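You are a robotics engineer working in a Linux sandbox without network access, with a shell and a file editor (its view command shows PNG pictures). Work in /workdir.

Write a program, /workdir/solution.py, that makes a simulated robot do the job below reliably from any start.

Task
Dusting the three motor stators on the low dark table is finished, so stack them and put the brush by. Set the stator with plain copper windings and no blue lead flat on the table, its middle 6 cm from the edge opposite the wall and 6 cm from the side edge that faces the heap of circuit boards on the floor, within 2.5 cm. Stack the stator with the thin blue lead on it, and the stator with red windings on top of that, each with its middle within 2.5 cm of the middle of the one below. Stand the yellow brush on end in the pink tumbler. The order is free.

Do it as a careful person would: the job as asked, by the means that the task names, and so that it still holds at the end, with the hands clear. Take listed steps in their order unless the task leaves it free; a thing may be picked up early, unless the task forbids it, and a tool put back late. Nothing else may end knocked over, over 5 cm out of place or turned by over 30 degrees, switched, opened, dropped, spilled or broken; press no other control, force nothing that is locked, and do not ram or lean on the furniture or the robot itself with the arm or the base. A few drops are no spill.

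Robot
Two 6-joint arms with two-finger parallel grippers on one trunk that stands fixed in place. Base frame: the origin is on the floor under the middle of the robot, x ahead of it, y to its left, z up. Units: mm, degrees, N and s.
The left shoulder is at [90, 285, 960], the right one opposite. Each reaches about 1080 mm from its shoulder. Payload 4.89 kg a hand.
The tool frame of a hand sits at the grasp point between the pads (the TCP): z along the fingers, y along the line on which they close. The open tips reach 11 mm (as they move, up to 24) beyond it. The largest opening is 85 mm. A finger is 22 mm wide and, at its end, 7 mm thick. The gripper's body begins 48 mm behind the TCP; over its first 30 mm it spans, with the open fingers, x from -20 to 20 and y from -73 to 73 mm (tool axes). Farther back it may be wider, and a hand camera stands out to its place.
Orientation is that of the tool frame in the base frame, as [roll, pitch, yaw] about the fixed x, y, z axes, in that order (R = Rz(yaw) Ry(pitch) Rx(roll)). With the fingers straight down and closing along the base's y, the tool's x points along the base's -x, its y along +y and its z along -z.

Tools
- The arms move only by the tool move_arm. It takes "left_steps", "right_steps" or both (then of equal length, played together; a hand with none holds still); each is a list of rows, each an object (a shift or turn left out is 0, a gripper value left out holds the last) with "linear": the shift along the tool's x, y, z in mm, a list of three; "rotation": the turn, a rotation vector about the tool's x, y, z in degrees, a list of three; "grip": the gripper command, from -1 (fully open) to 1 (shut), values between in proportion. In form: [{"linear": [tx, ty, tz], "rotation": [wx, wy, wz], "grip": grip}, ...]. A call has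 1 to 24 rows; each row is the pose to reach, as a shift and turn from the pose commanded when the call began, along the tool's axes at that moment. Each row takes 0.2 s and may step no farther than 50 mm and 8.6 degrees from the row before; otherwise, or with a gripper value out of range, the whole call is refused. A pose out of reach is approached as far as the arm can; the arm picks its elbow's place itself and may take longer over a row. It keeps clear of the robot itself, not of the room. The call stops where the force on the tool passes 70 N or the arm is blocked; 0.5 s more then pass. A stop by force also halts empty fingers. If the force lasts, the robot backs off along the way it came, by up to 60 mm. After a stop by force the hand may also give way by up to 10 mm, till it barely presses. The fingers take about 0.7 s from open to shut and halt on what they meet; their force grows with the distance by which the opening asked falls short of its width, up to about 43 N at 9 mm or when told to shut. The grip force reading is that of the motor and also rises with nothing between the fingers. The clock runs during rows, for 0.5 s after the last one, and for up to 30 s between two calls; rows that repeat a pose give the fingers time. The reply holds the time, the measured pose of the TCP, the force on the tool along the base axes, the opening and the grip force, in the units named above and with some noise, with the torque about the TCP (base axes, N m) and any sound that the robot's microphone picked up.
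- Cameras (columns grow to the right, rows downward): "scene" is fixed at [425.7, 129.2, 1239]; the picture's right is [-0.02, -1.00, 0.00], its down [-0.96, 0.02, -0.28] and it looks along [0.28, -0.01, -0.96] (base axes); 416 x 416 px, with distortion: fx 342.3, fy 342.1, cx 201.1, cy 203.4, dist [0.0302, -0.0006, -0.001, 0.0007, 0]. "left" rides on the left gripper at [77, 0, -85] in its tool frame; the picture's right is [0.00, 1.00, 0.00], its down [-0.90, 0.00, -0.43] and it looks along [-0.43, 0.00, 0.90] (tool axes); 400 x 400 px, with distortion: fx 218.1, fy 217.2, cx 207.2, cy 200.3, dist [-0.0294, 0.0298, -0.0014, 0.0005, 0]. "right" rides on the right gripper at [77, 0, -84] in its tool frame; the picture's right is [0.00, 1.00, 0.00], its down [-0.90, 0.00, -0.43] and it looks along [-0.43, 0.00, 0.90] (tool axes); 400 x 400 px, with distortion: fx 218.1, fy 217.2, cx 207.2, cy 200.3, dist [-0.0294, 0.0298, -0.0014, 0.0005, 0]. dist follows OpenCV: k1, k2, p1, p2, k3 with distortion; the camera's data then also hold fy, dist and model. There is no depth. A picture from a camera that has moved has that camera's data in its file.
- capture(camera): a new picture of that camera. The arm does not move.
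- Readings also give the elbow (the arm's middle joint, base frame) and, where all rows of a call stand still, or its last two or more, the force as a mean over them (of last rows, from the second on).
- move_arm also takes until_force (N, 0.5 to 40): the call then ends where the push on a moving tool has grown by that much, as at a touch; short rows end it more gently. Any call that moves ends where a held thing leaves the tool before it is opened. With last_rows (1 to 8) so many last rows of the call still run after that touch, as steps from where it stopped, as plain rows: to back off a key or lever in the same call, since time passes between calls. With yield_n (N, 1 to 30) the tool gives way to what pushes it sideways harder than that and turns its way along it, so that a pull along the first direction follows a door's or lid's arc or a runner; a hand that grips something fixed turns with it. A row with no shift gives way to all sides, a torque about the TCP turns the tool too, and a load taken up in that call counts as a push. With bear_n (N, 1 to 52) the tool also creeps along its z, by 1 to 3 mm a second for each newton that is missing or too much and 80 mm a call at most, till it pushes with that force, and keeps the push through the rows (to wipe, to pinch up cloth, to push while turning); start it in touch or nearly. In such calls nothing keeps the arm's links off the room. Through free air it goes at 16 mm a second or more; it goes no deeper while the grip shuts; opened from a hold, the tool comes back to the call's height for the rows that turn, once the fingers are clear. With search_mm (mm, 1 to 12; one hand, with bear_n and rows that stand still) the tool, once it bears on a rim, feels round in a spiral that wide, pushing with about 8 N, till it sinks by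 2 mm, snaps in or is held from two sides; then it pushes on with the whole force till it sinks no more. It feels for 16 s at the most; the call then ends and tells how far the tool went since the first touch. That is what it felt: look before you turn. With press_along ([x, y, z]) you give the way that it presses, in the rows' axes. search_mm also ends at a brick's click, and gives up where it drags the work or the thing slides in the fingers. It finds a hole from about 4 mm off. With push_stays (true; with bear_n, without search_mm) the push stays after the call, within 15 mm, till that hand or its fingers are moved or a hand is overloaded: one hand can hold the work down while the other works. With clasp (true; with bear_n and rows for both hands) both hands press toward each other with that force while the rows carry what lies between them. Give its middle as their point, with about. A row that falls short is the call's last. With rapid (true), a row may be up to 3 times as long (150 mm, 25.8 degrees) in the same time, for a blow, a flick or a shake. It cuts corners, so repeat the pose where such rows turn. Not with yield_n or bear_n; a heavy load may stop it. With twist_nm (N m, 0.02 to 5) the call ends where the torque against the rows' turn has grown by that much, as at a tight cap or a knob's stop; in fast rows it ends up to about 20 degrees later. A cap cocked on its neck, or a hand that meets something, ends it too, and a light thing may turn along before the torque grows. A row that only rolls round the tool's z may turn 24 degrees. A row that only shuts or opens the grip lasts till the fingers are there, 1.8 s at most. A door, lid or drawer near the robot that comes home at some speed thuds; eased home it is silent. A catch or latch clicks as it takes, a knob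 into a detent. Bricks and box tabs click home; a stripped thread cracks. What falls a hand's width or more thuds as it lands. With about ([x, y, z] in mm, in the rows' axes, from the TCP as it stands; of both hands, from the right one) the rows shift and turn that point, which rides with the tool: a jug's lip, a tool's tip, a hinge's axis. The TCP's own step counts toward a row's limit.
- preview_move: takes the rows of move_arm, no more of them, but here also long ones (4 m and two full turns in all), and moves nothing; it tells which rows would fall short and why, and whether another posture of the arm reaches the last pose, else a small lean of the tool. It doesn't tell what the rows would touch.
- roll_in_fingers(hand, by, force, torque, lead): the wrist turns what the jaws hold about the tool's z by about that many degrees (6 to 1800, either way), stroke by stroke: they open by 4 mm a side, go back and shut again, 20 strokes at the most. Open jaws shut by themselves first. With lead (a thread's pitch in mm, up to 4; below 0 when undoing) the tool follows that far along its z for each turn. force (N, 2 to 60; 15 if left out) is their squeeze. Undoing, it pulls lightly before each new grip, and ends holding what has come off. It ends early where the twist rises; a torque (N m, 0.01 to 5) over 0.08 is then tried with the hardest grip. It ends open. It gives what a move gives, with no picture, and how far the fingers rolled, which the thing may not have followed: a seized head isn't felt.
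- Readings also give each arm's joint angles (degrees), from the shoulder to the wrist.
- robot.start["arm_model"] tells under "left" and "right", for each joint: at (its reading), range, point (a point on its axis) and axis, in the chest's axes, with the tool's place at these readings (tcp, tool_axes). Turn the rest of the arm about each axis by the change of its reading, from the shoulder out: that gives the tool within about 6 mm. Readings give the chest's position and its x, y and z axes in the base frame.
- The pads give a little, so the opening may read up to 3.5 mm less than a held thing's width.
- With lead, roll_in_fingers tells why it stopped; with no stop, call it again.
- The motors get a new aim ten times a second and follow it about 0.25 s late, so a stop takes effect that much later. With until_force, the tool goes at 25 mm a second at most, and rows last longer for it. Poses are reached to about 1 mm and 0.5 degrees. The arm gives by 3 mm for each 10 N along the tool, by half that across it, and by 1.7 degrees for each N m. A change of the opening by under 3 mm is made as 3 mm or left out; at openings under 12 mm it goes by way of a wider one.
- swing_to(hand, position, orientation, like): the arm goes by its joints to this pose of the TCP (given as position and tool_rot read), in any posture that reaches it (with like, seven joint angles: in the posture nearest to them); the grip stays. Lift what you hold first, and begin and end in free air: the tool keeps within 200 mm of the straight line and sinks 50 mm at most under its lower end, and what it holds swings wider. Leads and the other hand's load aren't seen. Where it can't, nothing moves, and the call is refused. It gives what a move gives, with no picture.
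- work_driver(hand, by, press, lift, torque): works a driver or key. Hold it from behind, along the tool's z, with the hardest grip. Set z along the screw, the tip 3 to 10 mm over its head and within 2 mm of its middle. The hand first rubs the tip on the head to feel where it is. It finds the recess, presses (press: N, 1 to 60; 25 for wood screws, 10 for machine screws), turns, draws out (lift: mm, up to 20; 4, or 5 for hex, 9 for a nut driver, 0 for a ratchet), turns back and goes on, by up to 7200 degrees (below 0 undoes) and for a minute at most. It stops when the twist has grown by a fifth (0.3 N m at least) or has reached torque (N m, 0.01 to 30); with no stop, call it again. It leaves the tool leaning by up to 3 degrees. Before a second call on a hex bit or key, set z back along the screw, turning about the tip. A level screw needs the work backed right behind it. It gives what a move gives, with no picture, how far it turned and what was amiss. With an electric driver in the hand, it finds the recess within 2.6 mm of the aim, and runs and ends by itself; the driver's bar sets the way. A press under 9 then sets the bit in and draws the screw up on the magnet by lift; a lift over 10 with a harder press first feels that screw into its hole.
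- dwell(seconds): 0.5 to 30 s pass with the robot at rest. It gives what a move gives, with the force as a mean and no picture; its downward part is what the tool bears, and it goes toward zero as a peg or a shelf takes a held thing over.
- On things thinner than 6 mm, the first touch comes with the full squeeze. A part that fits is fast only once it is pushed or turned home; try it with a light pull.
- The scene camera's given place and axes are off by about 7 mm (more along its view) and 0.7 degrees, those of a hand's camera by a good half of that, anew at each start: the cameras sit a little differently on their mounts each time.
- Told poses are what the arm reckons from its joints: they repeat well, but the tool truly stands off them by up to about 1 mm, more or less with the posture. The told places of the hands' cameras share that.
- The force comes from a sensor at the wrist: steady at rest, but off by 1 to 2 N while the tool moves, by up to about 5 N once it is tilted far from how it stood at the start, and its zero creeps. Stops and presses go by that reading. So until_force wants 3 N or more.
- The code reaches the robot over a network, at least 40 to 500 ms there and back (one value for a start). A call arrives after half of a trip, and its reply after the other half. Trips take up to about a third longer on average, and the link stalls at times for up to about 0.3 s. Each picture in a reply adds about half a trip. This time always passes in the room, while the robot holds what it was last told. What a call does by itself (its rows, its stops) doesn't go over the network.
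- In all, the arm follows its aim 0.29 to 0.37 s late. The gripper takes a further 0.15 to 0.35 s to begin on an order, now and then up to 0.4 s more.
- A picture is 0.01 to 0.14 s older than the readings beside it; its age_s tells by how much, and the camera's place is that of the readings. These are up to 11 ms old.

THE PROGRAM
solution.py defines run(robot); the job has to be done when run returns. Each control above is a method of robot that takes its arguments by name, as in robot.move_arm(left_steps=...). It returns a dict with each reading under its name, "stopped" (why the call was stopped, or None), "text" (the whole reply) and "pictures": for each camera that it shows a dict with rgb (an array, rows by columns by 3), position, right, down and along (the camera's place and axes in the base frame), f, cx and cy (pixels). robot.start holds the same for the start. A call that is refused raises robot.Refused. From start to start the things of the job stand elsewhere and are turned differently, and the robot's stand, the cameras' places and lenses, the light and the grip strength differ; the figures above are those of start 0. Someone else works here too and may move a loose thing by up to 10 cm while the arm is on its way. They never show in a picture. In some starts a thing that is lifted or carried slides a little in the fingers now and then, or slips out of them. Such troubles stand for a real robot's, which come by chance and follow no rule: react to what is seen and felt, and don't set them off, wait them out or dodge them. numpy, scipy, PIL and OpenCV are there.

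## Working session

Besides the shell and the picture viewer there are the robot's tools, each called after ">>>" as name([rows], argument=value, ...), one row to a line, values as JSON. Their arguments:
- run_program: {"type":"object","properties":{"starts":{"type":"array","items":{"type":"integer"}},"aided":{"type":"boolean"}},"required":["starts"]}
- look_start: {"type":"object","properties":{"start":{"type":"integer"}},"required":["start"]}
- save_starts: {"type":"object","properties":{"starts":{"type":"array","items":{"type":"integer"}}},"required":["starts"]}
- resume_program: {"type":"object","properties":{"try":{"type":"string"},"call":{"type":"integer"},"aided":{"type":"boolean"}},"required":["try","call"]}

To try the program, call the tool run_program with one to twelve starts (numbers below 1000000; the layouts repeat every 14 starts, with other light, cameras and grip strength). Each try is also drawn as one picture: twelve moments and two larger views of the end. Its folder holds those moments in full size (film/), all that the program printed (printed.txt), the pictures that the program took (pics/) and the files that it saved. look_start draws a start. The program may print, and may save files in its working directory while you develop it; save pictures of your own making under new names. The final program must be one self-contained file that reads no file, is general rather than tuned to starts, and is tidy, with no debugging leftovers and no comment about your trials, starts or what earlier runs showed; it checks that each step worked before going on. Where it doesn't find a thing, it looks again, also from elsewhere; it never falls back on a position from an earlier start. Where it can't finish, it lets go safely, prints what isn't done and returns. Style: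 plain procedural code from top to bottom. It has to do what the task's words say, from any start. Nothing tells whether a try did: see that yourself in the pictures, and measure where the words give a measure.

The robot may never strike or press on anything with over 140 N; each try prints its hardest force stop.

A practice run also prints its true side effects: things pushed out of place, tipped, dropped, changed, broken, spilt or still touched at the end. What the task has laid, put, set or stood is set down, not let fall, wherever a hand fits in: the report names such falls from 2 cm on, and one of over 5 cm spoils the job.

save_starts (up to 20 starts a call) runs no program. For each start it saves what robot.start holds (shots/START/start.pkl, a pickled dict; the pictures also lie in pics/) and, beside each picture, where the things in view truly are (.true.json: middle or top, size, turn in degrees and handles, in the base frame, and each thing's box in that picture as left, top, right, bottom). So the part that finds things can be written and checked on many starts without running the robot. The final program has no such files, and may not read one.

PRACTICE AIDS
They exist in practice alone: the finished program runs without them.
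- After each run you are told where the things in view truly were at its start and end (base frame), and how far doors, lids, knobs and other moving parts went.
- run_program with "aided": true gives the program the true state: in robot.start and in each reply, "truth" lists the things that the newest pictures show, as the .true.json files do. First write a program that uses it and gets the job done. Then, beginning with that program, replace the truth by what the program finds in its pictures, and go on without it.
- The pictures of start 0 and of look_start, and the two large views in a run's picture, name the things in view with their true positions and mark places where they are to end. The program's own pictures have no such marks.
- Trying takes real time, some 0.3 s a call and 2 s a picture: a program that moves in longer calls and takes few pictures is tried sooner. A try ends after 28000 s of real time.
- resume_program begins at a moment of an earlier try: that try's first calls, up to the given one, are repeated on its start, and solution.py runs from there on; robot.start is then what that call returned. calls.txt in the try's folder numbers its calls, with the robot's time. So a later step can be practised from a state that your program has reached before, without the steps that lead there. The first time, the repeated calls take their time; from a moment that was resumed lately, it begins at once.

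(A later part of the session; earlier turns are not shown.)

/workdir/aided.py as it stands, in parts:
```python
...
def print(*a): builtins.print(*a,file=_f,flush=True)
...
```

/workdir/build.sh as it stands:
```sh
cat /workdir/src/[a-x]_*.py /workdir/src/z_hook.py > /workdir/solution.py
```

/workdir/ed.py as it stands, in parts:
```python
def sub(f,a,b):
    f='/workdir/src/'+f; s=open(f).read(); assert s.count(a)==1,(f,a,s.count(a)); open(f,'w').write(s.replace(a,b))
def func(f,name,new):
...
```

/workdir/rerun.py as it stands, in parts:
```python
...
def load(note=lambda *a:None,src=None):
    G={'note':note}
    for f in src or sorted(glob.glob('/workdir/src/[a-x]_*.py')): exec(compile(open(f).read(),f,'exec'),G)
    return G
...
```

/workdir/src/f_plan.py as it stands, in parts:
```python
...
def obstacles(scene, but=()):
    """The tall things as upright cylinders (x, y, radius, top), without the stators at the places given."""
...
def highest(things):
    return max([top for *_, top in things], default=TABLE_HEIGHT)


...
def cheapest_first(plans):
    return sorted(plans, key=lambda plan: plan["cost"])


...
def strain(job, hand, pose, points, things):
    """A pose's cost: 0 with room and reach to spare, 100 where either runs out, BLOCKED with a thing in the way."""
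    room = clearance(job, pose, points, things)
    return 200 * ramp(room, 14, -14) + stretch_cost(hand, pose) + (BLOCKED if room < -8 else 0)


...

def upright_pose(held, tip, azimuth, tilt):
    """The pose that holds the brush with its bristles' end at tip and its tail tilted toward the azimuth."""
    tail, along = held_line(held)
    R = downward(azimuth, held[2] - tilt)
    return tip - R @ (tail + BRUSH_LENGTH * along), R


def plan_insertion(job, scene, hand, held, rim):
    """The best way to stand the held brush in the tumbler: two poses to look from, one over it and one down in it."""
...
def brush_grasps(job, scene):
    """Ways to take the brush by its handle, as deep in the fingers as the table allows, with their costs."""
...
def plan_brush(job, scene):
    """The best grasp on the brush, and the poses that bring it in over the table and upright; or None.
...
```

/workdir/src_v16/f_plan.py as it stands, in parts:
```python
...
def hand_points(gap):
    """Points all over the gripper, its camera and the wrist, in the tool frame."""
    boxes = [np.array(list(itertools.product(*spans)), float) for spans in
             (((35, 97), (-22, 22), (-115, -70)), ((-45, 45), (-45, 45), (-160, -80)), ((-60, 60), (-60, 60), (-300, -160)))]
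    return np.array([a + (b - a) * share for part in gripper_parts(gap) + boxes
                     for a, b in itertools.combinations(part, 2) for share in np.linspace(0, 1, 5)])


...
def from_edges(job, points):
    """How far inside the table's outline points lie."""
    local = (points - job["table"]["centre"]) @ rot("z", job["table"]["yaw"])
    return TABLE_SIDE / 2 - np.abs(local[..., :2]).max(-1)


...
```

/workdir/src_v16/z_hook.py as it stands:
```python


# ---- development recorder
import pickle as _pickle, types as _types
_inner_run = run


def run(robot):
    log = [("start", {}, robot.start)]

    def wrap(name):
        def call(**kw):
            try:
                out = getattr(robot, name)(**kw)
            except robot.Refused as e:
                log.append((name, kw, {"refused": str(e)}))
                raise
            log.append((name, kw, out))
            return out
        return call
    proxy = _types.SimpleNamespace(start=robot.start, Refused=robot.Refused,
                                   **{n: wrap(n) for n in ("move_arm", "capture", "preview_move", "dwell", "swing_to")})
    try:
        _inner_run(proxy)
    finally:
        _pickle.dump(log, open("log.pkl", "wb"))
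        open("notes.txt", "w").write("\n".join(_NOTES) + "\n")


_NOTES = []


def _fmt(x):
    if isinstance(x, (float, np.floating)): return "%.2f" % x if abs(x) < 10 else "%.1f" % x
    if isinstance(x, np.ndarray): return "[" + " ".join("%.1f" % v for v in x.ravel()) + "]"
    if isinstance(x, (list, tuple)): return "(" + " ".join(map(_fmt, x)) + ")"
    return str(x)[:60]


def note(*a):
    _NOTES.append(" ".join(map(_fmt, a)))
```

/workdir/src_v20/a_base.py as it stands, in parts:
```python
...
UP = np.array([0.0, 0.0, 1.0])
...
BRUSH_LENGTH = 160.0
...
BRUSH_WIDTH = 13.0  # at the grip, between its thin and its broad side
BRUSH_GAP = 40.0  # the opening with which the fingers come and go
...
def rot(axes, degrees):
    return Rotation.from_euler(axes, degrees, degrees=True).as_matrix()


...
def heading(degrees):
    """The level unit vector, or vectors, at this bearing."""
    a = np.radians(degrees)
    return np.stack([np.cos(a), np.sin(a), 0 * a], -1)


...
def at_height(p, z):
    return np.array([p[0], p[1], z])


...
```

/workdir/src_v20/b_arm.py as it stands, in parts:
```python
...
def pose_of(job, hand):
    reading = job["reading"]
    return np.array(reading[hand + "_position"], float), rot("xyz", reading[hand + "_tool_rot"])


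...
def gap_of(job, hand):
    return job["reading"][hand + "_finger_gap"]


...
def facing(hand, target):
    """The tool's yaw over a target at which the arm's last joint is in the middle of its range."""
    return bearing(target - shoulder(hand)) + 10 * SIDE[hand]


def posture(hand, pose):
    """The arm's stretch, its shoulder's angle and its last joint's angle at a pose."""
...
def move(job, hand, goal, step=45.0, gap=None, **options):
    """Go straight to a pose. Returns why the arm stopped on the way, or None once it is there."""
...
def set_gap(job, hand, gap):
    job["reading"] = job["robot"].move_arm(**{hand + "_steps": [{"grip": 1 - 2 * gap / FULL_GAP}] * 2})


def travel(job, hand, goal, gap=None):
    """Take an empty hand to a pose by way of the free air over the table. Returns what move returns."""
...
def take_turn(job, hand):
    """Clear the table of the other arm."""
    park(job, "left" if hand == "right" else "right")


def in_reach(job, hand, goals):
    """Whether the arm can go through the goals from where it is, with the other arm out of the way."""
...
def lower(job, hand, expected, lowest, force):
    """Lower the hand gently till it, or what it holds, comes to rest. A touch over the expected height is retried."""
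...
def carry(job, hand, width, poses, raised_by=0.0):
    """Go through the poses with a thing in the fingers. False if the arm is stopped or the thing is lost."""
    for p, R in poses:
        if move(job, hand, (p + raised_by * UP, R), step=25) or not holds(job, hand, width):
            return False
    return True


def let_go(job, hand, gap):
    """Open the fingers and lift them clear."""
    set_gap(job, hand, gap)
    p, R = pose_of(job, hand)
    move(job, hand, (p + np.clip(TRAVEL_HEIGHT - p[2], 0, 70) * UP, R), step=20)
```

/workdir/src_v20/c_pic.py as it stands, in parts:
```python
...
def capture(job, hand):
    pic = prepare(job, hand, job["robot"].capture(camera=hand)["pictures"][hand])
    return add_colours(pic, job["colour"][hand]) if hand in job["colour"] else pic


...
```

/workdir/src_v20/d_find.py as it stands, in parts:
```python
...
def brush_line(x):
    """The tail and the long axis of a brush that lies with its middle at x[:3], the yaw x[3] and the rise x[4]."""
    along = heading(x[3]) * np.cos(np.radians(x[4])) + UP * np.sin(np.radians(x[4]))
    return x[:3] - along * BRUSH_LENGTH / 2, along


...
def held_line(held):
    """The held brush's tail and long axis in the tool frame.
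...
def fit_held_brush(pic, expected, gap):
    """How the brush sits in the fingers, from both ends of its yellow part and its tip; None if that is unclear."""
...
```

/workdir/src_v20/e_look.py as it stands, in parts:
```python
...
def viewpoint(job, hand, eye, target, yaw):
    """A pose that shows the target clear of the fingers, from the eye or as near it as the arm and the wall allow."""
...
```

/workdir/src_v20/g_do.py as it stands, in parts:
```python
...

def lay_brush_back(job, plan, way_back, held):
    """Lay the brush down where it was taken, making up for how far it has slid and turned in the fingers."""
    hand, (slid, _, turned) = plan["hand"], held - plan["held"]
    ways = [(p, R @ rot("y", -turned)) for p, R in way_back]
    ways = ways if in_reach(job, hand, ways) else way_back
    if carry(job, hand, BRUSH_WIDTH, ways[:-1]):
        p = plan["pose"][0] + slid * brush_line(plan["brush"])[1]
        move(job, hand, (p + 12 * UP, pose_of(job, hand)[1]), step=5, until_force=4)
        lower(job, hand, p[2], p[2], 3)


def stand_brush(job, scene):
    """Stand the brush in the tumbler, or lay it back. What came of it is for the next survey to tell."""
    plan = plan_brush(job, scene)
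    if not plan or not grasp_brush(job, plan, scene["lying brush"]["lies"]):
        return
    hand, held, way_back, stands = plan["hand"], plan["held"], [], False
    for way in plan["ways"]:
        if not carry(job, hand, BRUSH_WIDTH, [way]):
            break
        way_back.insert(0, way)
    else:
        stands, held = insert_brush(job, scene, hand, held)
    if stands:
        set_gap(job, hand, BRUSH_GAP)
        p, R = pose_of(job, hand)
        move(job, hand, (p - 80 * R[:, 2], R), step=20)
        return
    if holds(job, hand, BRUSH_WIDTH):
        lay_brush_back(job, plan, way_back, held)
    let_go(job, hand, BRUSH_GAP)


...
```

View /workdir/v/x.png

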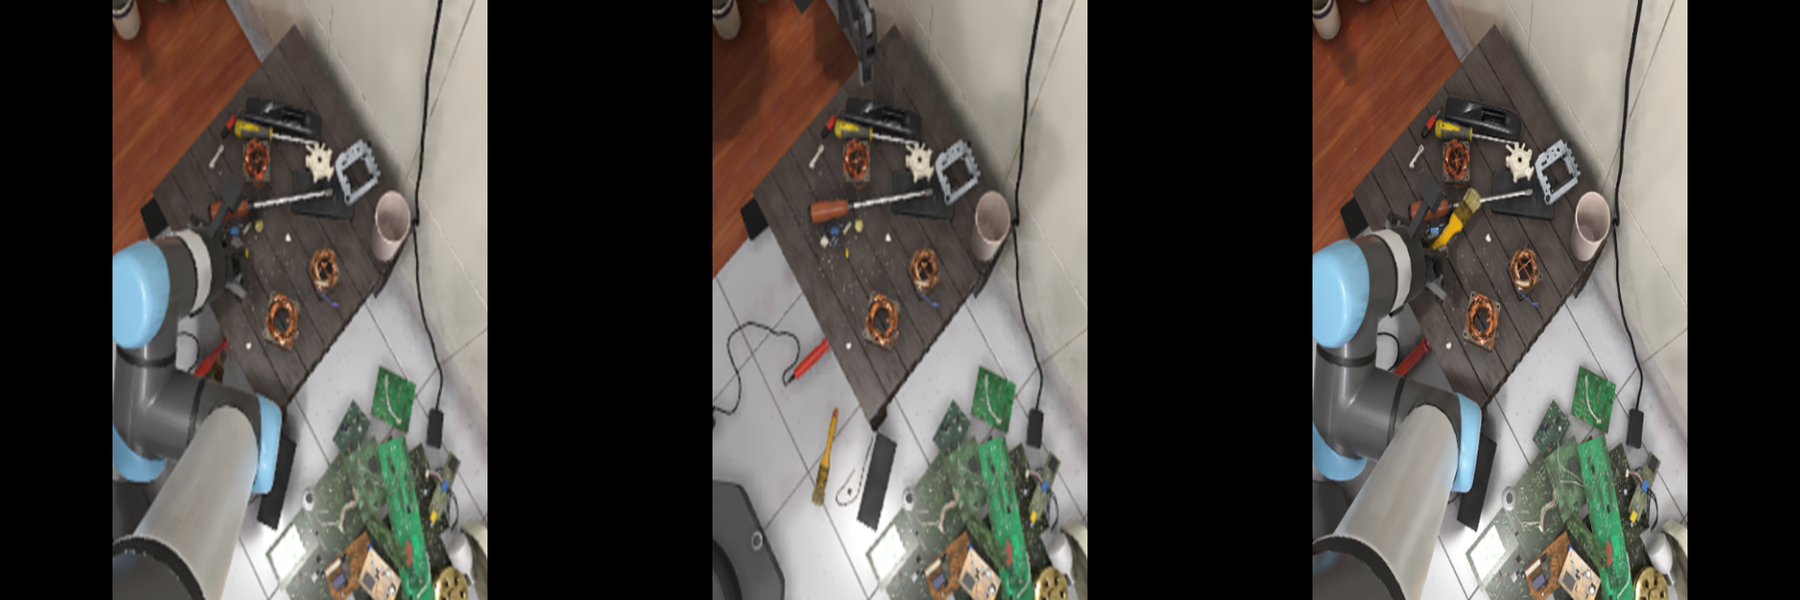

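```bash
cd /workdir && cat > src/hook_cycle.txt <<'E'

def note(*a): pass
MODE = "@MODE@"
def run(robot):
    job = {"robot": robot, "reading": robot.start, "mount": {}, "colour": {}, "failed grasps": []}
    T = {}
    def upd(r):
        for t in r.get("truth", []) or []: T[t["name"]] = t
    upd(robot.start)
    job["table"] = {"centre": at_height(T["low table"]["centre"], 300), "yaw": 0.0}
    c = job["table"]["centre"]
    take_turn(job, "left")
    travel(job, "left", viewpoint(job, "left", c + (-100, 0, 400), c, -20), 85); upd(robot.capture(camera="left"))
    st = {k: {"centre": np.array(T[n]["centre"], float), "foot": 300.0} for k, n in (("copper", "copper stator"), ("red", "red stator"), ("blue", "stator with a blue lead"))}
    b0 = np.array(T["yellow brush"]["centre"], float); yaw0 = T["yellow brush"]["yaw"]
    out = []
    def brush():
        upd(job["reading"]); return T["yellow brush"]
    for cyc in range(@N@):
        b = T["yellow brush"]
        scene = {"stators": st, "rim": at_height(T["pink tumbler"]["centre"], 398), "standing brush": None, "clutter": np.zeros((0, 3)),
                 "lying brush": {"x": np.array([*b["centre"], b["yaw"], 0.0]), "lies": "flat"}}
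        plan = plan_brush(job, scene)
        hand, (p, R) = plan["hand"], plan["pose"]
        ax = heading(b["yaw"]); ways = plan["ways"]
        if MODE == "diag":
            ways = [ways[0], (at_height(p + 50 * heading(-8), 387), R), (at_height(ways[2][0], 423), R), ways[3]]
        if MODE == "low":
            q = p + 20 * UP + 60 * heading(-8)
            ways = [(p + 20 * UP, R), (q, R), (q + 55 * UP + 15 * ax, R), (q + 130 * UP + 50 * ax, R), ways[3]]
        travel(job, hand, (p + 45 * UP, R), BRUSH_GAP); upd(robot.capture(camera=hand))
        move(job, hand, (p, R), step=8); set_gap(job, hand, 0)
        s, lost = hand[0], False
        for k, way in enumerate(ways):
            ok = carry(job, hand, BRUSH_WIDTH, [way]); b = brush()
            s += " %d" % b["tilt"]
            if not ok:
                at = pose_of(job, hand)[0] - c
                robot.dwell(seconds=1); let_go(job, hand, 40)
                travel(job, hand, viewpoint(job, hand, c + (-200, 0, 400), c + (-150, 0, 0), facing(hand, c)), 85); upd(robot.capture(camera=hand))
                s += " LOST leg %d tool %s -> %s" % (k, np.round(at), np.round(T["yellow brush"]["centre"] - c)); lost = True; break
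        if not lost:
            carry(job, hand, BRUSH_WIDTH, [(at_height(ways[-2][0], 470), R)]); b = brush()
            tilt = b["tilt"]; s += " back %d" % tilt
            R2 = R @ rot("y", tilt)
            if R2[2, 2] > R[2, 2] + 0.01: R2 = R @ rot("y", -tilt)
            ok = carry(job, hand, BRUSH_WIDTH, [(at_height(p, 450), R2)]); b = brush()
            q = pose_of(job, hand)[0] + b0 - b["centre"]
            ok = ok and carry(job, hand, BRUSH_WIDTH, [(q + 12 * UP, R2)]); b = brush()
            s += " (%d)" % b["tilt"]
            q = pose_of(job, hand)[0] + b0 - b["centre"]
            if ok: move(job, hand, (at_height(q, max(q[2], 308)), R2), step=3, until_force=4)
            let_go(job, hand, 40); upd(robot.capture(camera=hand)); b = T["yellow brush"]
            if np.linalg.norm(b["centre"] - b0) > 15: s += " ASTRAY %s" % np.round(b["centre"] - c); lost = True
        out.append(s)
        if lost: break
    print(" | ".join(out))
E
sed 's/@MODE@/steep/; s/@N@/6/' src/hook_cycle.txt > src/z_hook.py; sh build.sh; python3 -c "import solution"
```

```text
(no output)
```

>>> run_program(starts=[211,0,111,115], aided=true)

```text
start 211: the program ran to its end; ended at 227 s after 126 calls; force stops 0; side effects: none; picture: runs/027_start211/film.png
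truly, at the start (base frame, mm): copper stator middle [632.0, 16.0, 326.0], turned 124.0 degrees; low table middle [732.0, 140.0, 150.0], turned -90.0 degrees; stator with a blue lead middle [737.0, 1.0, 324.0], turned -98.0 degrees; red stator middle [725.0, 221.0, 319.0], turned -128.0 degrees; yellow brush middle [544.0, 133.0, 305.0], turned 12.0 degrees; pink tumbler middle [868.0, -30.0, 349.0], turned -10.0 degrees; small red screwdriver middle [724.0, 308.0, 306.0], turned 8.0 degrees; plastic lever middle [668.0, 288.0, 303.0], turned 7.0 degrees; yellow screwdriver middle [788.0, 228.0, 309.0], turned -45.0 degrees; brown screwdriver middle [716.0, 161.0, 313.0], turned -32.0 degrees; remote control middle [814.0, 240.0, 311.0], turned -49.0 degrees; small dark blue capacitor middle [648.0, 177.0, 305.0], turned -20.0 degrees; pale blue box capacitor middle [633.0, 181.0, 302.0], turned -38.0 degrees; white capacitor middle [608.0, 182.0, 303.0], turned -82.0 degrees; small dark blue capacitor middle [625.0, 173.0, 303.0], turned -15.0 degrees; ceramic resistor middle [657.0, 168.0, 302.0], turned 2.0 degrees
truly, at the end (base frame, mm): copper stator middle [632.0, 16.0, 326.0], turned 124.0 degrees; low table middle [732.0, 140.0, 150.0], turned -90.0 degrees; stator with a blue lead middle [737.0, 1.0, 324.0], turned -98.0 degrees; red stator middle [725.0, 221.0, 319.0], turned -128.0 degrees; yellow brush middle [544.0, 133.0, 305.0], turned 7.0 degrees; pink tumbler middle [868.0, -30.0, 349.0], turned -10.0 degrees; black plastic scrap middle [583.0, 177.0, 301.0], turned -80.0 degrees; white plastic scrap middle [562.0, 41.0, 301.0], turned -80.0 degrees; white capacitor middle [608.0, 182.0, 303.0], turned -82.0 degrees; small black capacitor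 middle [616.0, 172.0, 302.0], turned -89.0 degrees; small black capacitor middle [605.0, 197.0, 303.0], turned -80.0 degrees; small dark blue capacitor middle [626.0, 158.0, 302.0], turned -41.0 degrees; small black capacitor middle [615.0, 193.0, 305.0], turned 60.0 degrees; small black capacitor middle [627.0, 165.0, 303.0], turned 7.0 degrees; small dark blue capacitor middle [625.0, 173.0, 303.0], turned -15.0 degrees; small black capacitor middle [623.0, 189.0, 305.0], turned -16.0 degrees
l 1 1 0 82 back 2 (3) | l 0 0 0 82 back 0 (14) | r 1 1 1 75 back 1 (1) | r 0 1 0 76 back 11 (46) | r 0 0 0 77 back 1 (1) | r 1 1 1 75 back 1 (2)

start 0: the program ran to its end; ended at 176 s after 92 calls; force stops 0; side effects: brush table on the floor; brush table was dropped, not set down; picture: runs/027_start0/film.png
truly, at the start (base frame, mm): copper stator middle [639.0, 125.0, 326.0], turned -107.0 degrees; low table middle [732.0, 190.0, 150.0], turned -90.0 degrees; stator with a blue lead middle [723.0, 21.0, 324.0], turned -156.0 degrees; red stator middle [725.0, 271.0, 319.0], turned -128.0 degrees; yellow brush middle [544.0, 183.0, 305.0], turned 12.0 degrees; pink tumbler middle [838.0, 34.0, 349.0], turned 87.0 degrees; small red screwdriver middle [724.0, 358.0, 306.0], turned 8.0 degrees; plastic lever middle [668.0, 338.0, 303.0], turned 7.0 degrees; yellow screwdriver middle [788.0, 278.0, 309.0], turned -45.0 degrees; brown screwdriver middle [716.0, 211.0, 313.0], turned -32.0 degrees; remote control middle [814.0, 290.0, 311.0], turned -49.0 degrees; adapter cord middle [928.0, -16.0, 391.0]; small dark blue capacitor middle [648.0, 227.0, 305.0], turned -20.0 degrees; pale blue box capacitor middle [633.0, 231.0, 302.0], turned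 -38.0 degrees; white capacitor middle [608.0, 232.0, 303.0], turned -82.0 degrees; ceramic resistor middle [657.0, 218.0, 302.0], turned 2.0 degrees
truly, at the end (base frame, mm): copper stator middle [638.0, 124.0, 326.0], turned -104.0 degrees; low table middle [732.0, 190.0, 150.0], turned -90.0 degrees; stator with a blue lead middle [723.0, 21.0, 324.0], turned -156.0 degrees; yellow brush middle [284.0, 137.0, 5.0], turned 51.0 degrees; pink tumbler middle [838.0, 34.0, 349.0], turned 87.0 degrees; black plastic scrap middle [583.0, 227.0, 301.0], turned -80.0 degrees; small black capacitor middle [616.0, 222.0, 302.0], turned -89.0 degrees; small dark blue capacitor middle [626.0, 208.0, 302.0], turned -42.0 degrees; white capacitor middle [608.0, 232.0, 303.0], turned -82.0 degrees; small black capacitor middle [627.0, 215.0, 303.0], turned 7.0 degrees; small dark blue capacitor middle [625.0, 223.0, 303.0], turned -15.0 degrees; yellow plastic scrap middle [635.0, 191.0, 301.0], turned -130.0 degrees; small black capacitor middle [615.0, 243.0, 305.0], turned 60.0 degrees; small black capacitor middle [623.0, 239.0, 305.0], turned -16.0 degrees; small black capacitor middle [605.0, 247.0, 303.0], turned -80.0 degrees; pale blue box capacitor middle [633.0, 231.0, 302.0], turned -38.0 degrees
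l 1 1 1 81 back 1 (1) | l 1 0 1 82 back 0 (0) | l 1 0 1 82 back 0 (0) | l 1 1 1 82 back 0 (0) | l 0 0 62 145 back 62 (129) ASTRAY [-448.  -53. -295.]

start 111: the program ran to its end; ended at 250 s after 122 calls; force stops 0; side effects: none; picture: runs/027_start111/film.png
truly, at the start (base frame, mm): copper stator middle [639.0, 75.0, 326.0], turned -107.0 degrees; low table middle [732.0, 140.0, 150.0], turned -90.0 degrees; stator with a blue lead middle [644.0, -27.0, 324.0], turned -149.0 degrees; red stator middle [725.0, 221.0, 319.0], turned -128.0 degrees; yellow brush middle [544.0, 133.0, 305.0], turned 12.0 degrees; pink tumbler middle [870.0, -20.0, 349.0], turned -90.0 degrees; plastic lever middle [668.0, 288.0, 303.0], turned 7.0 degrees; small red screwdriver middle [724.0, 308.0, 306.0], turned 8.0 degrees; brown screwdriver middle [716.0, 161.0, 313.0], turned -32.0 degrees; white capacitor middle [608.0, 182.0, 303.0], turned -82.0 degrees; pale blue box capacitor middle [633.0, 181.0, 302.0], turned -38.0 degrees; yellow screwdriver middle [788.0, 228.0, 309.0], turned -45.0 degrees; ceramic resistor middle [657.0, 168.0, 302.0], turned 2.0 degrees; adapter cord middle [928.0, -66.0, 391.0]
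truly, at the end (base frame, mm): copper stator middle [639.0, 75.0, 326.0], turned -107.0 degrees; low table middle [732.0, 140.0, 150.0], turned -90.0 degrees; stator with a blue lead middle [644.0, -27.0, 324.0], turned -149.0 degrees; red stator middle [725.0, 221.0, 319.0], turned -128.0 degrees; yellow brush middle [544.0, 133.0, 305.0], turned 12.0 degrees; pink tumbler middle [870.0, -20.0, 349.0], turned -90.0 degrees; black plastic scrap middle [583.0, 177.0, 301.0], turned -80.0 degrees; white plastic scrap middle [562.0, 41.0, 301.0], turned -80.0 degrees; white capacitor middle [608.0, 182.0, 303.0], turned -82.0 degrees; small black capacitor middle [616.0, 172.0, 302.0], turned -89.0 degrees; small black capacitor middle [605.0, 197.0, 303.0], turned -80.0 degrees; small black capacitor middle [615.0, 193.0, 305.0], turned 60.0 degrees; small black capacitor middle [627.0, 165.0, 303.0], turned 7.0 degrees; small dark blue capacitor middle [625.0, 173.0, 303.0], turned -15.0 degrees; yellow plastic scrap middle [635.0, 141.0, 301.0], turned -130.0 degrees; small black capacitor middle [623.0, 189.0, 305.0], turned -16.0 degrees
l 1 1 1 81 back 1 (0) | l 0 1 0 82 back 1 (1) | l 1 1 1 82 back 12 (21) | l 1 1 3 85 back 15 (20) | l 0 1 1 82 back 1 (2) | l 1 1 1 81 back 1 (1)

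start 115: the program ran to its end; ended at 264 s after 123 calls; force stops 0; side effects: brush table on the floor; brush table was dropped, not set down; picture: runs/027_start115/film.png
truly, at the start (base frame, mm): copper stator middle [619.0, -70.0, 326.0], turned 93.0 degrees; low table middle [732.0, 90.0, 150.0], turned -90.0 degrees; stator with a blue lead middle [760.0, -66.0, 324.0], turned -2.0 degrees; red stator middle [725.0, 171.0, 319.0], turned -128.0 degrees; yellow brush middle [544.0, 83.0, 305.0], turned 12.0 degrees; pink tumbler middle [870.0, -70.0, 349.0], turned -90.0 degrees; small red screwdriver middle [724.0, 258.0, 306.0], turned 8.0 degrees; plastic lever middle [668.0, 238.0, 303.0], turned 7.0 degrees; yellow screwdriver middle [788.0, 178.0, 309.0], turned -45.0 degrees; brown screwdriver middle [716.0, 111.0, 313.0], turned -32.0 degrees; remote control middle [814.0, 190.0, 311.0], turned -49.0 degrees; small dark blue capacitor middle [648.0, 127.0, 305.0], turned -20.0 degrees; pale blue box capacitor middle [633.0, 131.0, 302.0], turned -38.0 degrees; white capacitor middle [608.0, 132.0, 303.0], turned -82.0 degrees; small dark blue capacitor middle [625.0, 123.0, 303.0], turned -15.0 degrees; ceramic resistor middle [657.0, 118.0, 302.0], turned 2.0 degrees
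truly, at the end (base frame, mm): copper stator middle [619.0, -70.0, 326.0], turned 93.0 degrees; low table middle [732.0, 90.0, 150.0], turned -90.0 degrees; stator with a blue lead middle [760.0, -66.0, 324.0], turned -2.0 degrees; red stator middle [725.0, 171.0, 319.0], turned -128.0 degrees; yellow brush middle [359.0, 9.0, 5.0], turned 13.0 degrees; pink tumbler middle [870.0, -70.0, 349.0], turned -90.0 degrees; black plastic scrap middle [583.0, 127.0, 301.0], turned -80.0 degrees; white capacitor middle [607.0, 137.0, 303.0], turned -64.0 degrees; small black capacitor middle [618.0, 130.0, 302.0], turned -78.0 degrees; small black capacitor middle [627.0, 115.0, 303.0], turned 7.0 degrees; small black capacitor middle [603.0, 150.0, 303.0], turned -78.0 degrees; small dark blue capacitor middle [627.0, 125.0, 303.0], turned -23.0 degrees; white plastic scrap middle [562.0, -9.0, 301.0], turned -80.0 degrees; pale blue box capacitor middle [633.0, 131.0, 302.0], turned -38.0 degrees; small dark blue capacitor middle [648.0, 127.0, 305.0], turned -20.0 degrees; brown screwdriver middle [716.0, 111.0, 313.0], turned -32.0 degrees
r 0 0 0 82 back 0 (0) | r 0 0 0 82 back 11 (22) | r 1 1 1 81 back 1 (0) | r 0 0 1 82 back 19 (28) | r 1 1 1 81 back 1 (2) | r 0 0 81 162 back 78 (152) ASTRAY [-373.  -81. -295.]
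```

```bash
cd /workdir && cat > solution.py <<'E'
def run(robot):
    r = robot.start
    print(r["stopped"], r["right_position"], r["right_finger_gap"], r["text"][-300:])
    r = robot.capture(camera="right")
E
```

```text
(no output)
```

>>> resume_program(try="023_start211", call=39, aided=false)

```text
start 211: the program ran to its end; ended at 78 s after 1 calls; force stops 0; side effects: brush table is still touched; picture: runs/028_start211/film.png
truly, at the start (base frame, mm): copper stator middle [632.0, 16.0, 326.0], turned 124.0 degrees; low table middle [732.0, 140.0, 150.0], turned -90.0 degrees; stator with a blue lead middle [737.0, 1.0, 324.0], turned -98.0 degrees; red stator middle [725.0, 221.0, 319.0], turned -128.0 degrees; yellow brush middle [544.0, 133.0, 305.0], turned 12.0 degrees; pink tumbler middle [868.0, -30.0, 349.0], turned -10.0 degrees; small red screwdriver middle [724.0, 308.0, 306.0], turned 8.0 degrees; plastic lever middle [668.0, 288.0, 303.0], turned 7.0 degrees; yellow screwdriver middle [788.0, 228.0, 309.0], turned -45.0 degrees; brown screwdriver middle [716.0, 161.0, 313.0], turned -32.0 degrees; remote control middle [814.0, 240.0, 311.0], turned -49.0 degrees; small dark blue capacitor middle [648.0, 177.0, 305.0], turned -20.0 degrees; pale blue box capacitor middle [633.0, 181.0, 302.0], turned -38.0 degrees; white capacitor middle [608.0, 182.0, 303.0], turned -82.0 degrees; small dark blue capacitor middle [625.0, 173.0, 303.0], turned -15.0 degrees; ceramic resistor middle [657.0, 168.0, 302.0], turned 2.0 degrees
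truly, at the end (base frame, mm): copper stator middle [632.0, 16.0, 326.0], turned 124.0 degrees; low table middle [732.0, 140.0, 150.0], turned -90.0 degrees; stator with a blue lead middle [737.0, 1.0, 324.0], turned -98.0 degrees; red stator middle [725.0, 221.0, 319.0], turned -128.0 degrees; yellow brush middle [644.0, 120.0, 431.0], turned 12.0 degrees; pink tumbler middle [868.0, -30.0, 349.0], turned -10.0 degrees; yellow plastic scrap middle [635.0, 141.0, 301.0], turned -130.0 degrees; small dark blue capacitor middle [626.0, 159.0, 302.0], turned -41.0 degrees; small black capacitor middle [627.0, 166.0, 303.0], turned 4.0 degrees; small black capacitor middle [616.0, 172.0, 302.0], turned -89.0 degrees; small dark blue capacitor middle [625.0, 173.0, 303.0], turned -14.0 degrees; white capacitor middle [608.0, 182.0, 303.0], turned -82.0 degrees; black plastic scrap middle [583.0, 177.0, 301.0], turned -80.0 degrees; small dark blue capacitor middle [648.0, 177.0, 305.0], turned -20.0 degrees; small black capacitor middle [623.0, 189.0, 305.0], turned -16.0 degrees; pale blue box capacitor middle [633.0, 181.0, 302.0], turned -38.0 degrees
None [600.0, 110.5, 460.8] 16.4 gap: 16.4
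right_finger_force: 37.0
right_joint angles: [38.5, 85.6, 0.0, 74.8, 187.9, 103.0, -156.6]
right_elbow: [387.0, -150.9, 992.9]
right joints allow a turn about the tool's z of: [330.0, -10.0]
chest position: [-0.0, -0.0, 959.9]
chest axes: [[1.0, 0.0, 0.0], [0.0, 1.0, 0.0], [0.0, 0.0, 1.0]]
```

```bash
cd /workdir && cp final_v23.py solution.py; cat rerun.py; cat > scenes.py <<'E'
"collect the job and the first scene of each recorded run"
import pickle,glob,sys,types,numpy as np
src=''.join(open(f).read() for f in sorted(glob.glob('src/[a-x]_*.py')))
S=types.ModuleType('S'); exec(src+'\ndef note(*a): pass\n',S.__dict__)
out={}
class Stop(BaseException): pass
for d in sorted(glob.glob('runs/016_*'))+['runs/018_start111','runs/019_start2']:
    log=pickle.load(open(d+'/log.pkl','rb')); it=iter(log[1:])
    def call(**kw): return next(it)[2]
    robot=types.SimpleNamespace(start=log[0][2],Refused=KeyError,move_arm=call,capture=call,preview_move=call)
    def grab(job,scene):
        out[d[5:]]=({k:v for k,v in job.items() if k not in('robot','reading')},scene); raise Stop
    S.stand_brush=grab
    try: S.run(robot)
    except Stop: print(d,len(out[d[5:]][1]['clutter']))
pickle.dump(out,open('scenes.pkl','wb'))
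E
python3 scenes.py 2>&1 | grep -v "Not done" | tail -20
```

```text
"""Runs the current source against a logged run (replies in order); returns hooked arguments."""
import pickle,glob,types,numpy as np,sys
def load(note=lambda *a:None,src=None):
    G={'note':note}
    for f in src or sorted(glob.glob('/workdir/src/[a-x]_*.py')): exec(compile(open(f).read(),f,'exec'),G)
    return G
class Refused(Exception): pass
class Diverged(BaseException): pass
def fake(log,strict=True):
    it=iter(enumerate(log)); next(it)
    def wrap(name):
        def call(**kw):
            try: i,(n,k,r)=next(it)
            except StopIteration: raise Diverged('log ended')
            if n!=name or set(k)!=set(kw): raise Diverged((i,n,name))
            if strict and n!='capture':
                for h in('left_steps','right_steps'):
                    if h in k:
                        if len(k[h])!=len(kw[h]): raise Diverged((i,'rows',len(k[h]),len(kw[h])))
                        a,b=k[h][-1],kw[h][-1]
                        if any(np.abs(np.array(a[x])-b[x]).max()>0.5 for x in a): raise Diverged((i,a,b))
            if 'refused' in r: raise Refused(r['refused'])
            return r
        return call
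    return types.SimpleNamespace(start=log[0][2],Refused=Refused,left=it,**{n:wrap(n) for n in("move_arm","capture","preview_move","dwell","swing_to")})
if __name__=='__main__':
    for d in sys.argv[1:]:
        G=load(); out=[]
        pt,pb=G['plan_transfer'],G['plan_brush']
        strip=lambda job:{k:v for k,v in job.items() if k not in('robot','reading')}
        def a(job,scene,stator,target): out.append(pickle.dumps(('stator',strip(job),scene,stator,target))); return pt(job,scene,stator,target)
        def b(job,scene): out.append(pickle.dumps(('brush',strip(job),scene))); return pb(job,scene)
        G['plan_transfer'],G['plan_brush']=a,b
        try: G['run'](fake(pickle.load(open(d+'/log.pkl','rb')))); print(d,'ok',len(out))
        except Diverged as e: print(d,'diverged',e,len(out))
        pickle.dump([pickle.loads(o) for o in out],open(d+'/plans.pkl','wb'))
runs/016_start111 7910
runs/016_start112 7108
runs/016_start113 6825
runs/016_start114 7597
runs/016_start115 7393
runs/016_start116 7789
runs/016_start117 7543
runs/016_start118 7154
runs/016_start119 7539
runs/016_start120 6979
runs/016_start121 7544
runs/016_start125 7244
runs/018_start111 7792
runs/019_start2 7012
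```

```bash
cd /workdir && cat > vclut.py <<'E'
import pickle,numpy as np,cv2,rerun
G=rerun.load(); D=pickle.load(open('scenes.pkl','rb'))
tiles=[]
for k,(job,scene) in list(D.items())[:12]:
    c=job['table']['centre']; im=np.zeros((440,440,3),np.uint8)+40
    px=lambda p:(int(220-(p[1]-c[1])),int(200-(p[0]-c[0])*0.9))
    for p in scene['clutter']: cv2.circle(im,px(p),1,(200,200,200),-1)
    x=scene['lying brush']['x']; tail,al=G['brush_line'](x)
    cv2.line(im,px(tail),px(tail+160*al),(0,220,255),1)
    if 'raising_spots' in G:
        for j,s in enumerate(G['raising_spots'](job,scene,x)[:1]):
            cv2.line(im,px(s),px(s-160*al),(0,0,255),2)
    cv2.putText(im,k,(5,435),0,0.5,(0,255,0)); tiles.append(im)
cv2.imwrite('v/x.png',np.vstack([np.hstack(tiles[i:i+4]) for i in (0,4,8)]))
E
python3 vclut.py
```

```text
(no output)
```

View /workdir/v/x.png

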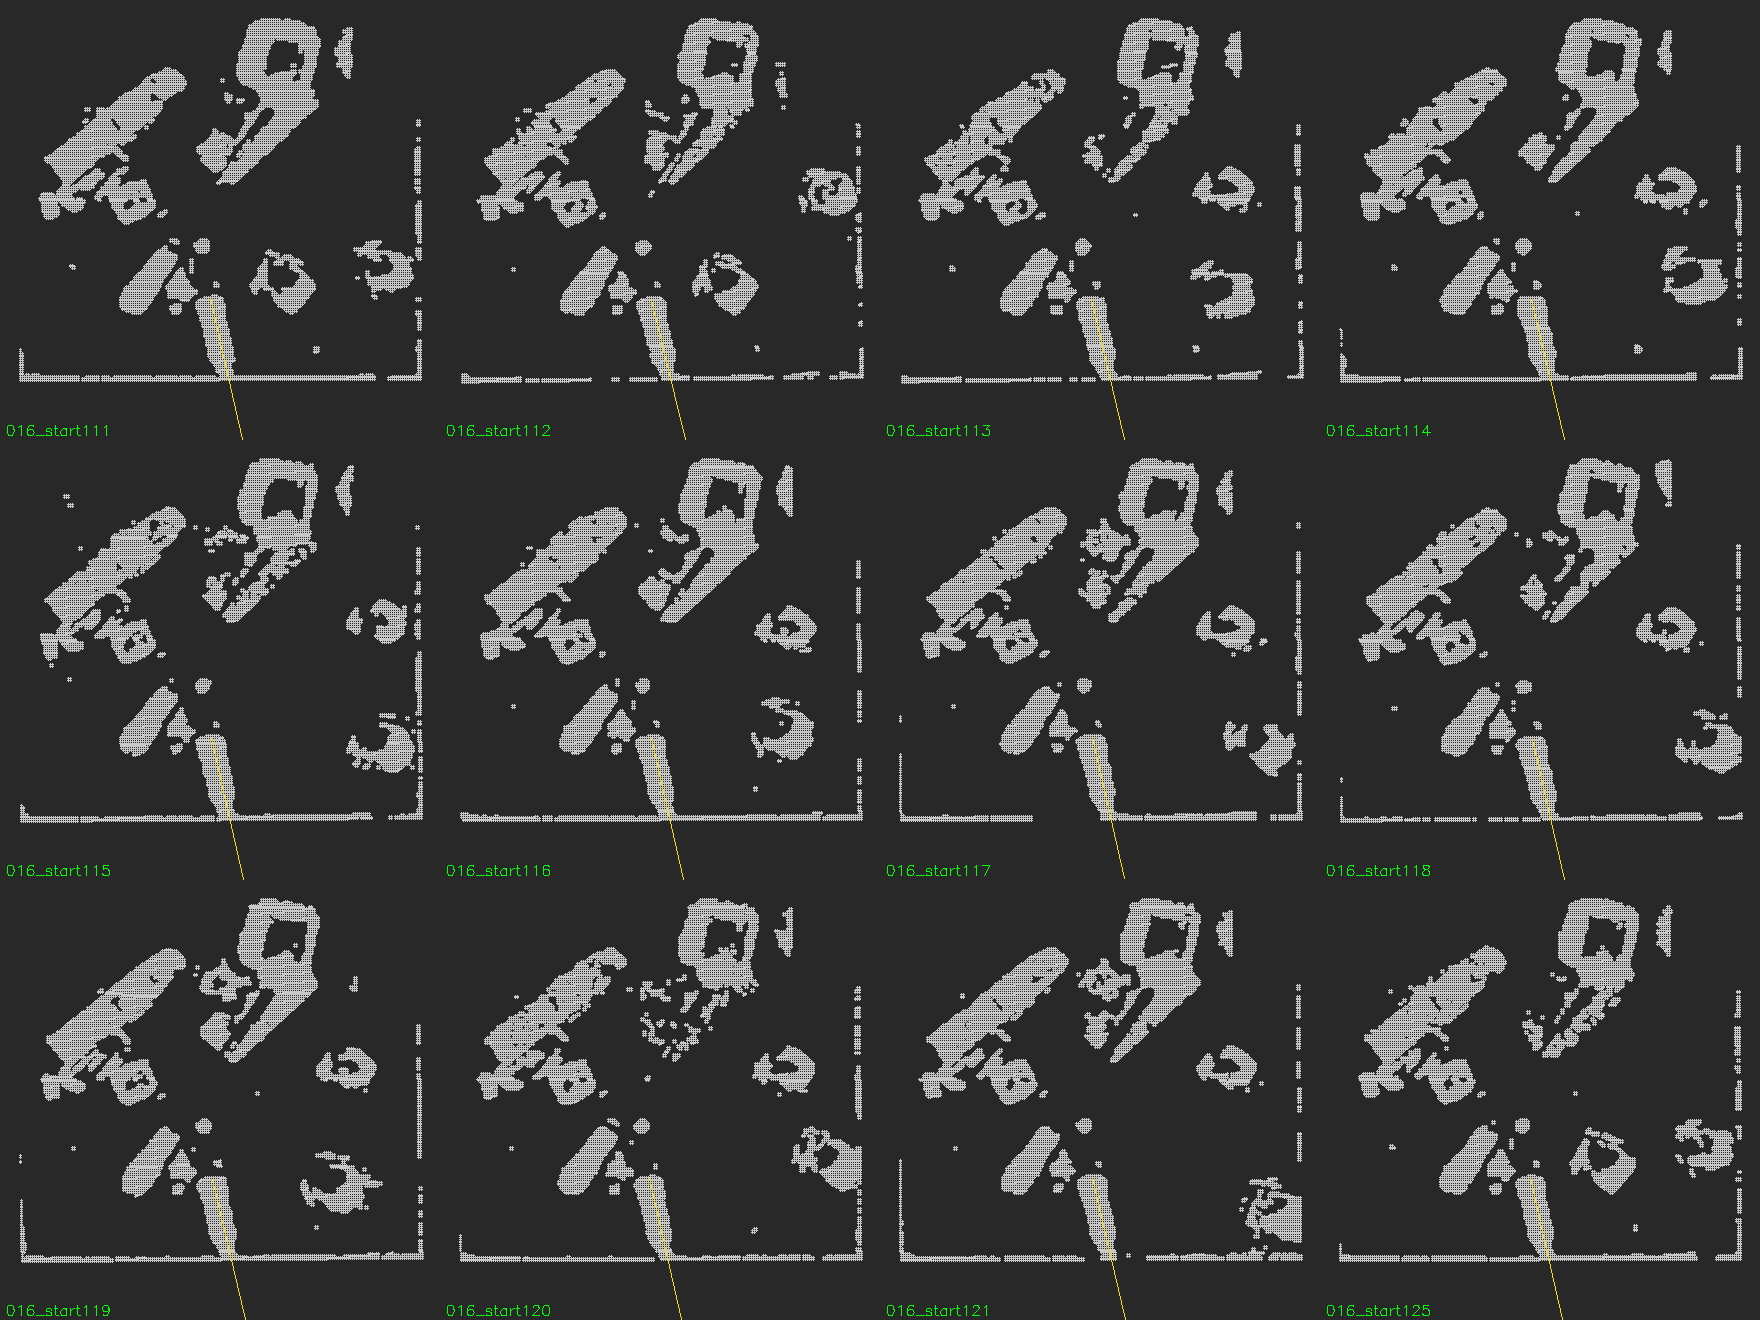

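```bash
cd /workdir && cp -r src src_v23 && sed -i 's/upright_pose/brush_pose/g' src/*.py && python3 - <<'E'
from ed import *
sub('f_plan.py','''def brush_pose(held, tip, azimuth, tilt):
    """The pose that holds the brush with its bristles' end at tip and its tail tilted toward the azimuth."""''',
'''def brush_pose(held, tip, azimuth, tilt):
    """The pose that holds the brush with its bristles' end at tip, tilted from upright toward the azimuth."""''')
func('f_plan.py','plan_brush','''
def ways_inward(job, scene, x):
    """Ways for a lying brush's tip, aside and then ahead, that bring the handle in over bare table; the best first."""
    (tail, along), axes, ways = brush_line(x), rot("z", x[3]), []
    u, v, _ = ((scene["clutter"][from_edges(job, scene["clutter"]) > 15] - tail) @ axes).T
    other_things = (u > 0) & ((u > BRUSH_LENGTH + 6) | (abs(v) > 21))
    for aside, ahead in itertools.product(range(-60, 61, 15), range(0, 91, 15)):
        shifts = np.array([(0, 0, 22), (0, aside, 22), (ahead, aside, 22)]) @ axes.T
        swept = (((u < BRUSH_LENGTH) & (abs(v - aside / 2) < abs(aside / 2) + 15))
                 | ((u < BRUSH_LENGTH + ahead + 10) & (abs(v - aside) < 25)))
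        overhang = max(10 - from_edges(job, tail + shifts[-1]), 0)
        ways.append({"cost": 20 * np.sum(swept & other_things) + overhang + 0.1 * (abs(aside) + ahead),
                     "places": list(tail + BRUSH_LENGTH * along + shifts)})
    return [way["places"] for way in cheapest_first(ways)]


def raising_course(plan, places, top):
    """Stations (tip, azimuth, tilt) that take the brush through the places as it lies, and stand it up at the last.

    It is raised about its tip, so where that is just over the table it cannot swing down in the fingers.
    """
    azimuth, tilt, spot = plan["brush"][3] + 180, 90 + plan["brush"][4], places[-1]
    roll = posture(plan["hand"], plan["pose"])[2] - posture(plan["hand"], plan["over"])[2]
    turn = roll + (plan["azimuth"] - azimuth - roll + 180) % 360 - 180
    rise = (0, 70), (0.05, 50), (0.25, 35), (0.5, 25), (0.75, 15), (1, plan["tilt"])
    return ([(place, azimuth, tilt) for place in places]
            + [(spot, azimuth + share * turn, tilt) for share, tilt in rise]
            + [(at_height(spot, max(top, spot[2])), plan["azimuth"], plan["tilt"])])


def plan_brush(job, scene):
    """The best grasp on the brush and a course that stands it up, low down or else over everything; or None."""
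    things = obstacles(scene)
    top = highest(things) + 25
    for plan in brush_grasps(job, scene):
        hand, (p, R), (tail, along) = plan["hand"], plan["pose"], held_line(plan["held"])
        brush = [tail + length * along + (0, y, 0) for length in range(0, 161, 16) for y in (-15, 15)]
        load, ways = np.vstack([hand_points(BRUSH_WIDTH), brush]), ways_inward(job, scene, plan["brush"])
        lifted = ways[0][0]
        aloft = [lifted, at_height(lifted, max(top, lifted[2])), at_height(job["table"]["centre"], top)]
        for places in ways[:12] + [aloft]:
            course = raising_course(plan, places, top)
            poses = [brush_pose(plan["held"], *station) for station in course]
            if max(strain(job, hand, pose, load, things) for pose in poses[1:]) < 70:
                break
        whole = [(p + 100 * UP, R), (p, R), *poses, plan["over"], plan["down"]]
        if plan["cost"] < 300 and in_reach(job, hand, whole):
            note("brush plan", plan["hand"], plan["cost"], plan["held"], plan["azimuth"], plan["tilt"], places[-1] - places[0])
            return dict(plan, course=course)
    return None
''')
func('g_do.py','lay_brush_back','''
def lay_brush_back(job, plan, way_back, held):
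    """Lay the brush down where it was taken, making up for how far it has slid and turned in the fingers."""
    hand, (tail, along) = plan["hand"], brush_line(plan["brush"])
    stations = way_back + [(tail + BRUSH_LENGTH * along, *plan["course"][0][1:])]
    poses = [brush_pose(held, *station) for station in stations]
    if not in_reach(job, hand, poses):
        poses = [brush_pose(plan["held"], *station) for station in stations]
    if carry(job, hand, BRUSH_WIDTH, poses[:-1]):
        lower(job, hand, poses[-1][0][2], poses[-1][0][2], 3)
''')
sub('g_do.py','''    for way in plan["ways"]:
        if not carry(job, hand, BRUSH_WIDTH, [way]):
            break
        way_back.insert(0, way)
''','''    for station in plan["course"]:
        if not carry(job, hand, BRUSH_WIDTH, [brush_pose(held, *station)]):
            break
        way_back.insert(0, station)
''')
E
cat > tplan.py <<'E'
import pickle,numpy as np,rerun,time
G=rerun.load(lambda *a:None); D=pickle.load(open('scenes.pkl','rb'))
G['in_reach']=lambda *a:True
np.set_printoptions(precision=0,suppress=True)
for k,(job,scene) in D.items():
    t=time.time(); plan=G['plan_brush'](job,scene); t=time.time()-t
    c=plan['course']; h=plan['hand']
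    poses=[G['brush_pose'](plan['held'],*s) for s in c]
    print(k,job['table']['centre'][:2],h,plan['held'],round(plan['cost']),c[2][0]-c[0][0],'az %d..%d'%(c[0][1],c[-2][1]),
      'slack',[int(G['slack'](h,p)) for p in poses],'room',int(min(G['clearance'](job,p,G['hand_points'](13),G['obstacles'](scene)) for p in poses)),'%.1fs'%t)
E
python3 tplan.py
```

```text
016_start111 [732. 141.] right [32.  7. 55.] 30 [  3. -15.   0.] az 191..31 slack [36, 37, 37, 63, 78, 74, 88, 81, 66, 118] room 64 0.5s
016_start112 [732. 191.] left [32.  7. 55.] 20 [0. 0. 0.] az 192..343 slack [31, 31, 31, 61, 72, 144, 135, 104, 74, 127] room 57 0.5s
016_start113 [732. 139.] right [32.  7. 55.] 27 [ 71. -46.   0.] az 191..15 slack [36, 38, 34, 43, 64, 48, 65, 72, 59, 111] room 20 0.5s
016_start114 [732. 142.] right [32.  7. 55.] 30 [ 71. -47.   0.] az 191..31 slack [36, 38, 34, 44, 63, 47, 59, 73, 61, 113] room 45 0.5s
016_start115 [731.  91.] right [32.  7. 55.] 25 [ 83. -29.   0.] az 191..13 slack [39, 39, 35, 36, 58, 58, 74, 75, 61, 113] room 35 0.5s
016_start116 [731. 139.] right [32.  7. 55.] 29 [ 83. -29.   0.] az 191..31 slack [36, 38, 31, 46, 64, 29, 42, 67, 56, 108] room 19 0.5s
016_start117 [679. 142.] left [32.  7. 55.] 20 [ 83. -29.   0.] az 191..339 slack [34, 41, 41, 82, 91, 136, 126, 101, 78, 130] room 33 0.5s
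016_start118 [731. 141.] right [32.  7. 50.] 42 [ 83. -29.   0.] az 191..30 slack [26, 27, 21, 46, 67, 38, 41, 73, 65, 117] room 40 0.5s
016_start119 [680. 142.] left [32.  7. 55.] 19 [ 68. -32.   0.] az 191..338 slack [34, 41, 41, 86, 93, 138, 128, 102, 78, 130] room 13 0.5s
016_start120 [731. 187.] left [32.  7. 55.] 22 [ 83. -29.   0.] az 191..344 slack [31, 37, 39, 61, 74, 131, 122, 100, 78, 130] room 54 0.5s
016_start121 [683. 192.] left [32.  7. 60.] 24 [ 83. -29.   0.] az 191..342 slack [35, 44, 48, 64, 72, 137, 125, 92, 65, 117] room 33 0.5s
016_start125 [731. 139.] right [32.  7. 55.] 29 [  3. -15.   0.] az 191..31 slack [36, 37, 37, 62, 78, 76, 90, 81, 67, 118] room 64 0.5s
018_start111 [732. 141.] right [32.  7. 55.] 30 [  3. -15.   0.] az 191..31 slack [36, 37, 37, 62, 78, 74, 89, 81, 66, 118] room 65 0.5s
019_start2 [730. 143.] right [32.  7. 55.] 30 [ 71. -46.   0.] az 192..31 slack [36, 38, 34, 44, 62, 49, 61, 74, 61, 113] room 45 0.5s
```

```bash
cd /workdir && cat > src/hook_cyc2.txt <<'E'

N_CYCLES = @N@
_real_insert, _real_carry, _real_stand, _real_grasp = insert_brush, carry, stand_brush, grasp_brush
_S = {"n": 0, "line": []}
def _tb(job):
    t = [t for t in job["reading"].get("truth", []) or [] if t["name"] == "yellow brush"]
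    return t[0] if t else None
def carry(job, hand, width, poses, raised_by=0.0):
    for pose in poses:
        ok = _real_carry(job, hand, width, [pose], raised_by)
        t = _tb(job)
        if t and width == BRUSH_WIDTH:
            p, R = pose_of(job, hand); d = (np.array(t["centre"]) - p) @ R
            _S["line"].append("%d" % round(np.degrees(np.arctan2(d[0], d[2] - _S["depth"]))) + ("" if ok else "!%s!" % (job["reading"]["stopped"] or "gap")[:60]))
        if not ok: return False
    return True
def grasp_brush(job, plan, lies):
    _S["depth"] = plan["held"][1]; c = plan["course"]
    _S["line"].append("%s held %s shift %s:" % (plan["hand"][0], plan["held"].round(), (c[2][0] - c[0][0]).round()))
    return _real_grasp(job, plan, lies)
def insert_brush(job, scene, hand, held):
    _S["n"] += 1; _S["line"].append("/")
    if _S["n"] >= N_CYCLES: return _real_insert(job, scene, hand, held)
    plan = plan_insertion(job, scene, hand, held, scene["rim"])
    carry(job, hand, BRUSH_WIDTH, [plan["looks"][0]])
    f = fit_held_brush(capture(job, hand), held, gap_of(job, hand))
    _S["line"].append("fit %s /" % (f if f is None else f.round()))
    return False, held if f is None else f
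def stand_brush(job, scene):
    _real_stand(job, scene)
    t = _tb(job)
    print(" ".join(_S["line"]), "->", t and (np.array(t["centre"]) - at_height(job["table"]["centre"], 300)).round()); _S["line"] = []
def stack_next(*a): raise KeyError("end")
E
(cat src/hook_plain.txt; sed 's/@N@/3/' src/hook_cyc2.txt) > src/z_hook.py; sh build.sh; python3 -c "import solution"
```

```text
(no output)
```

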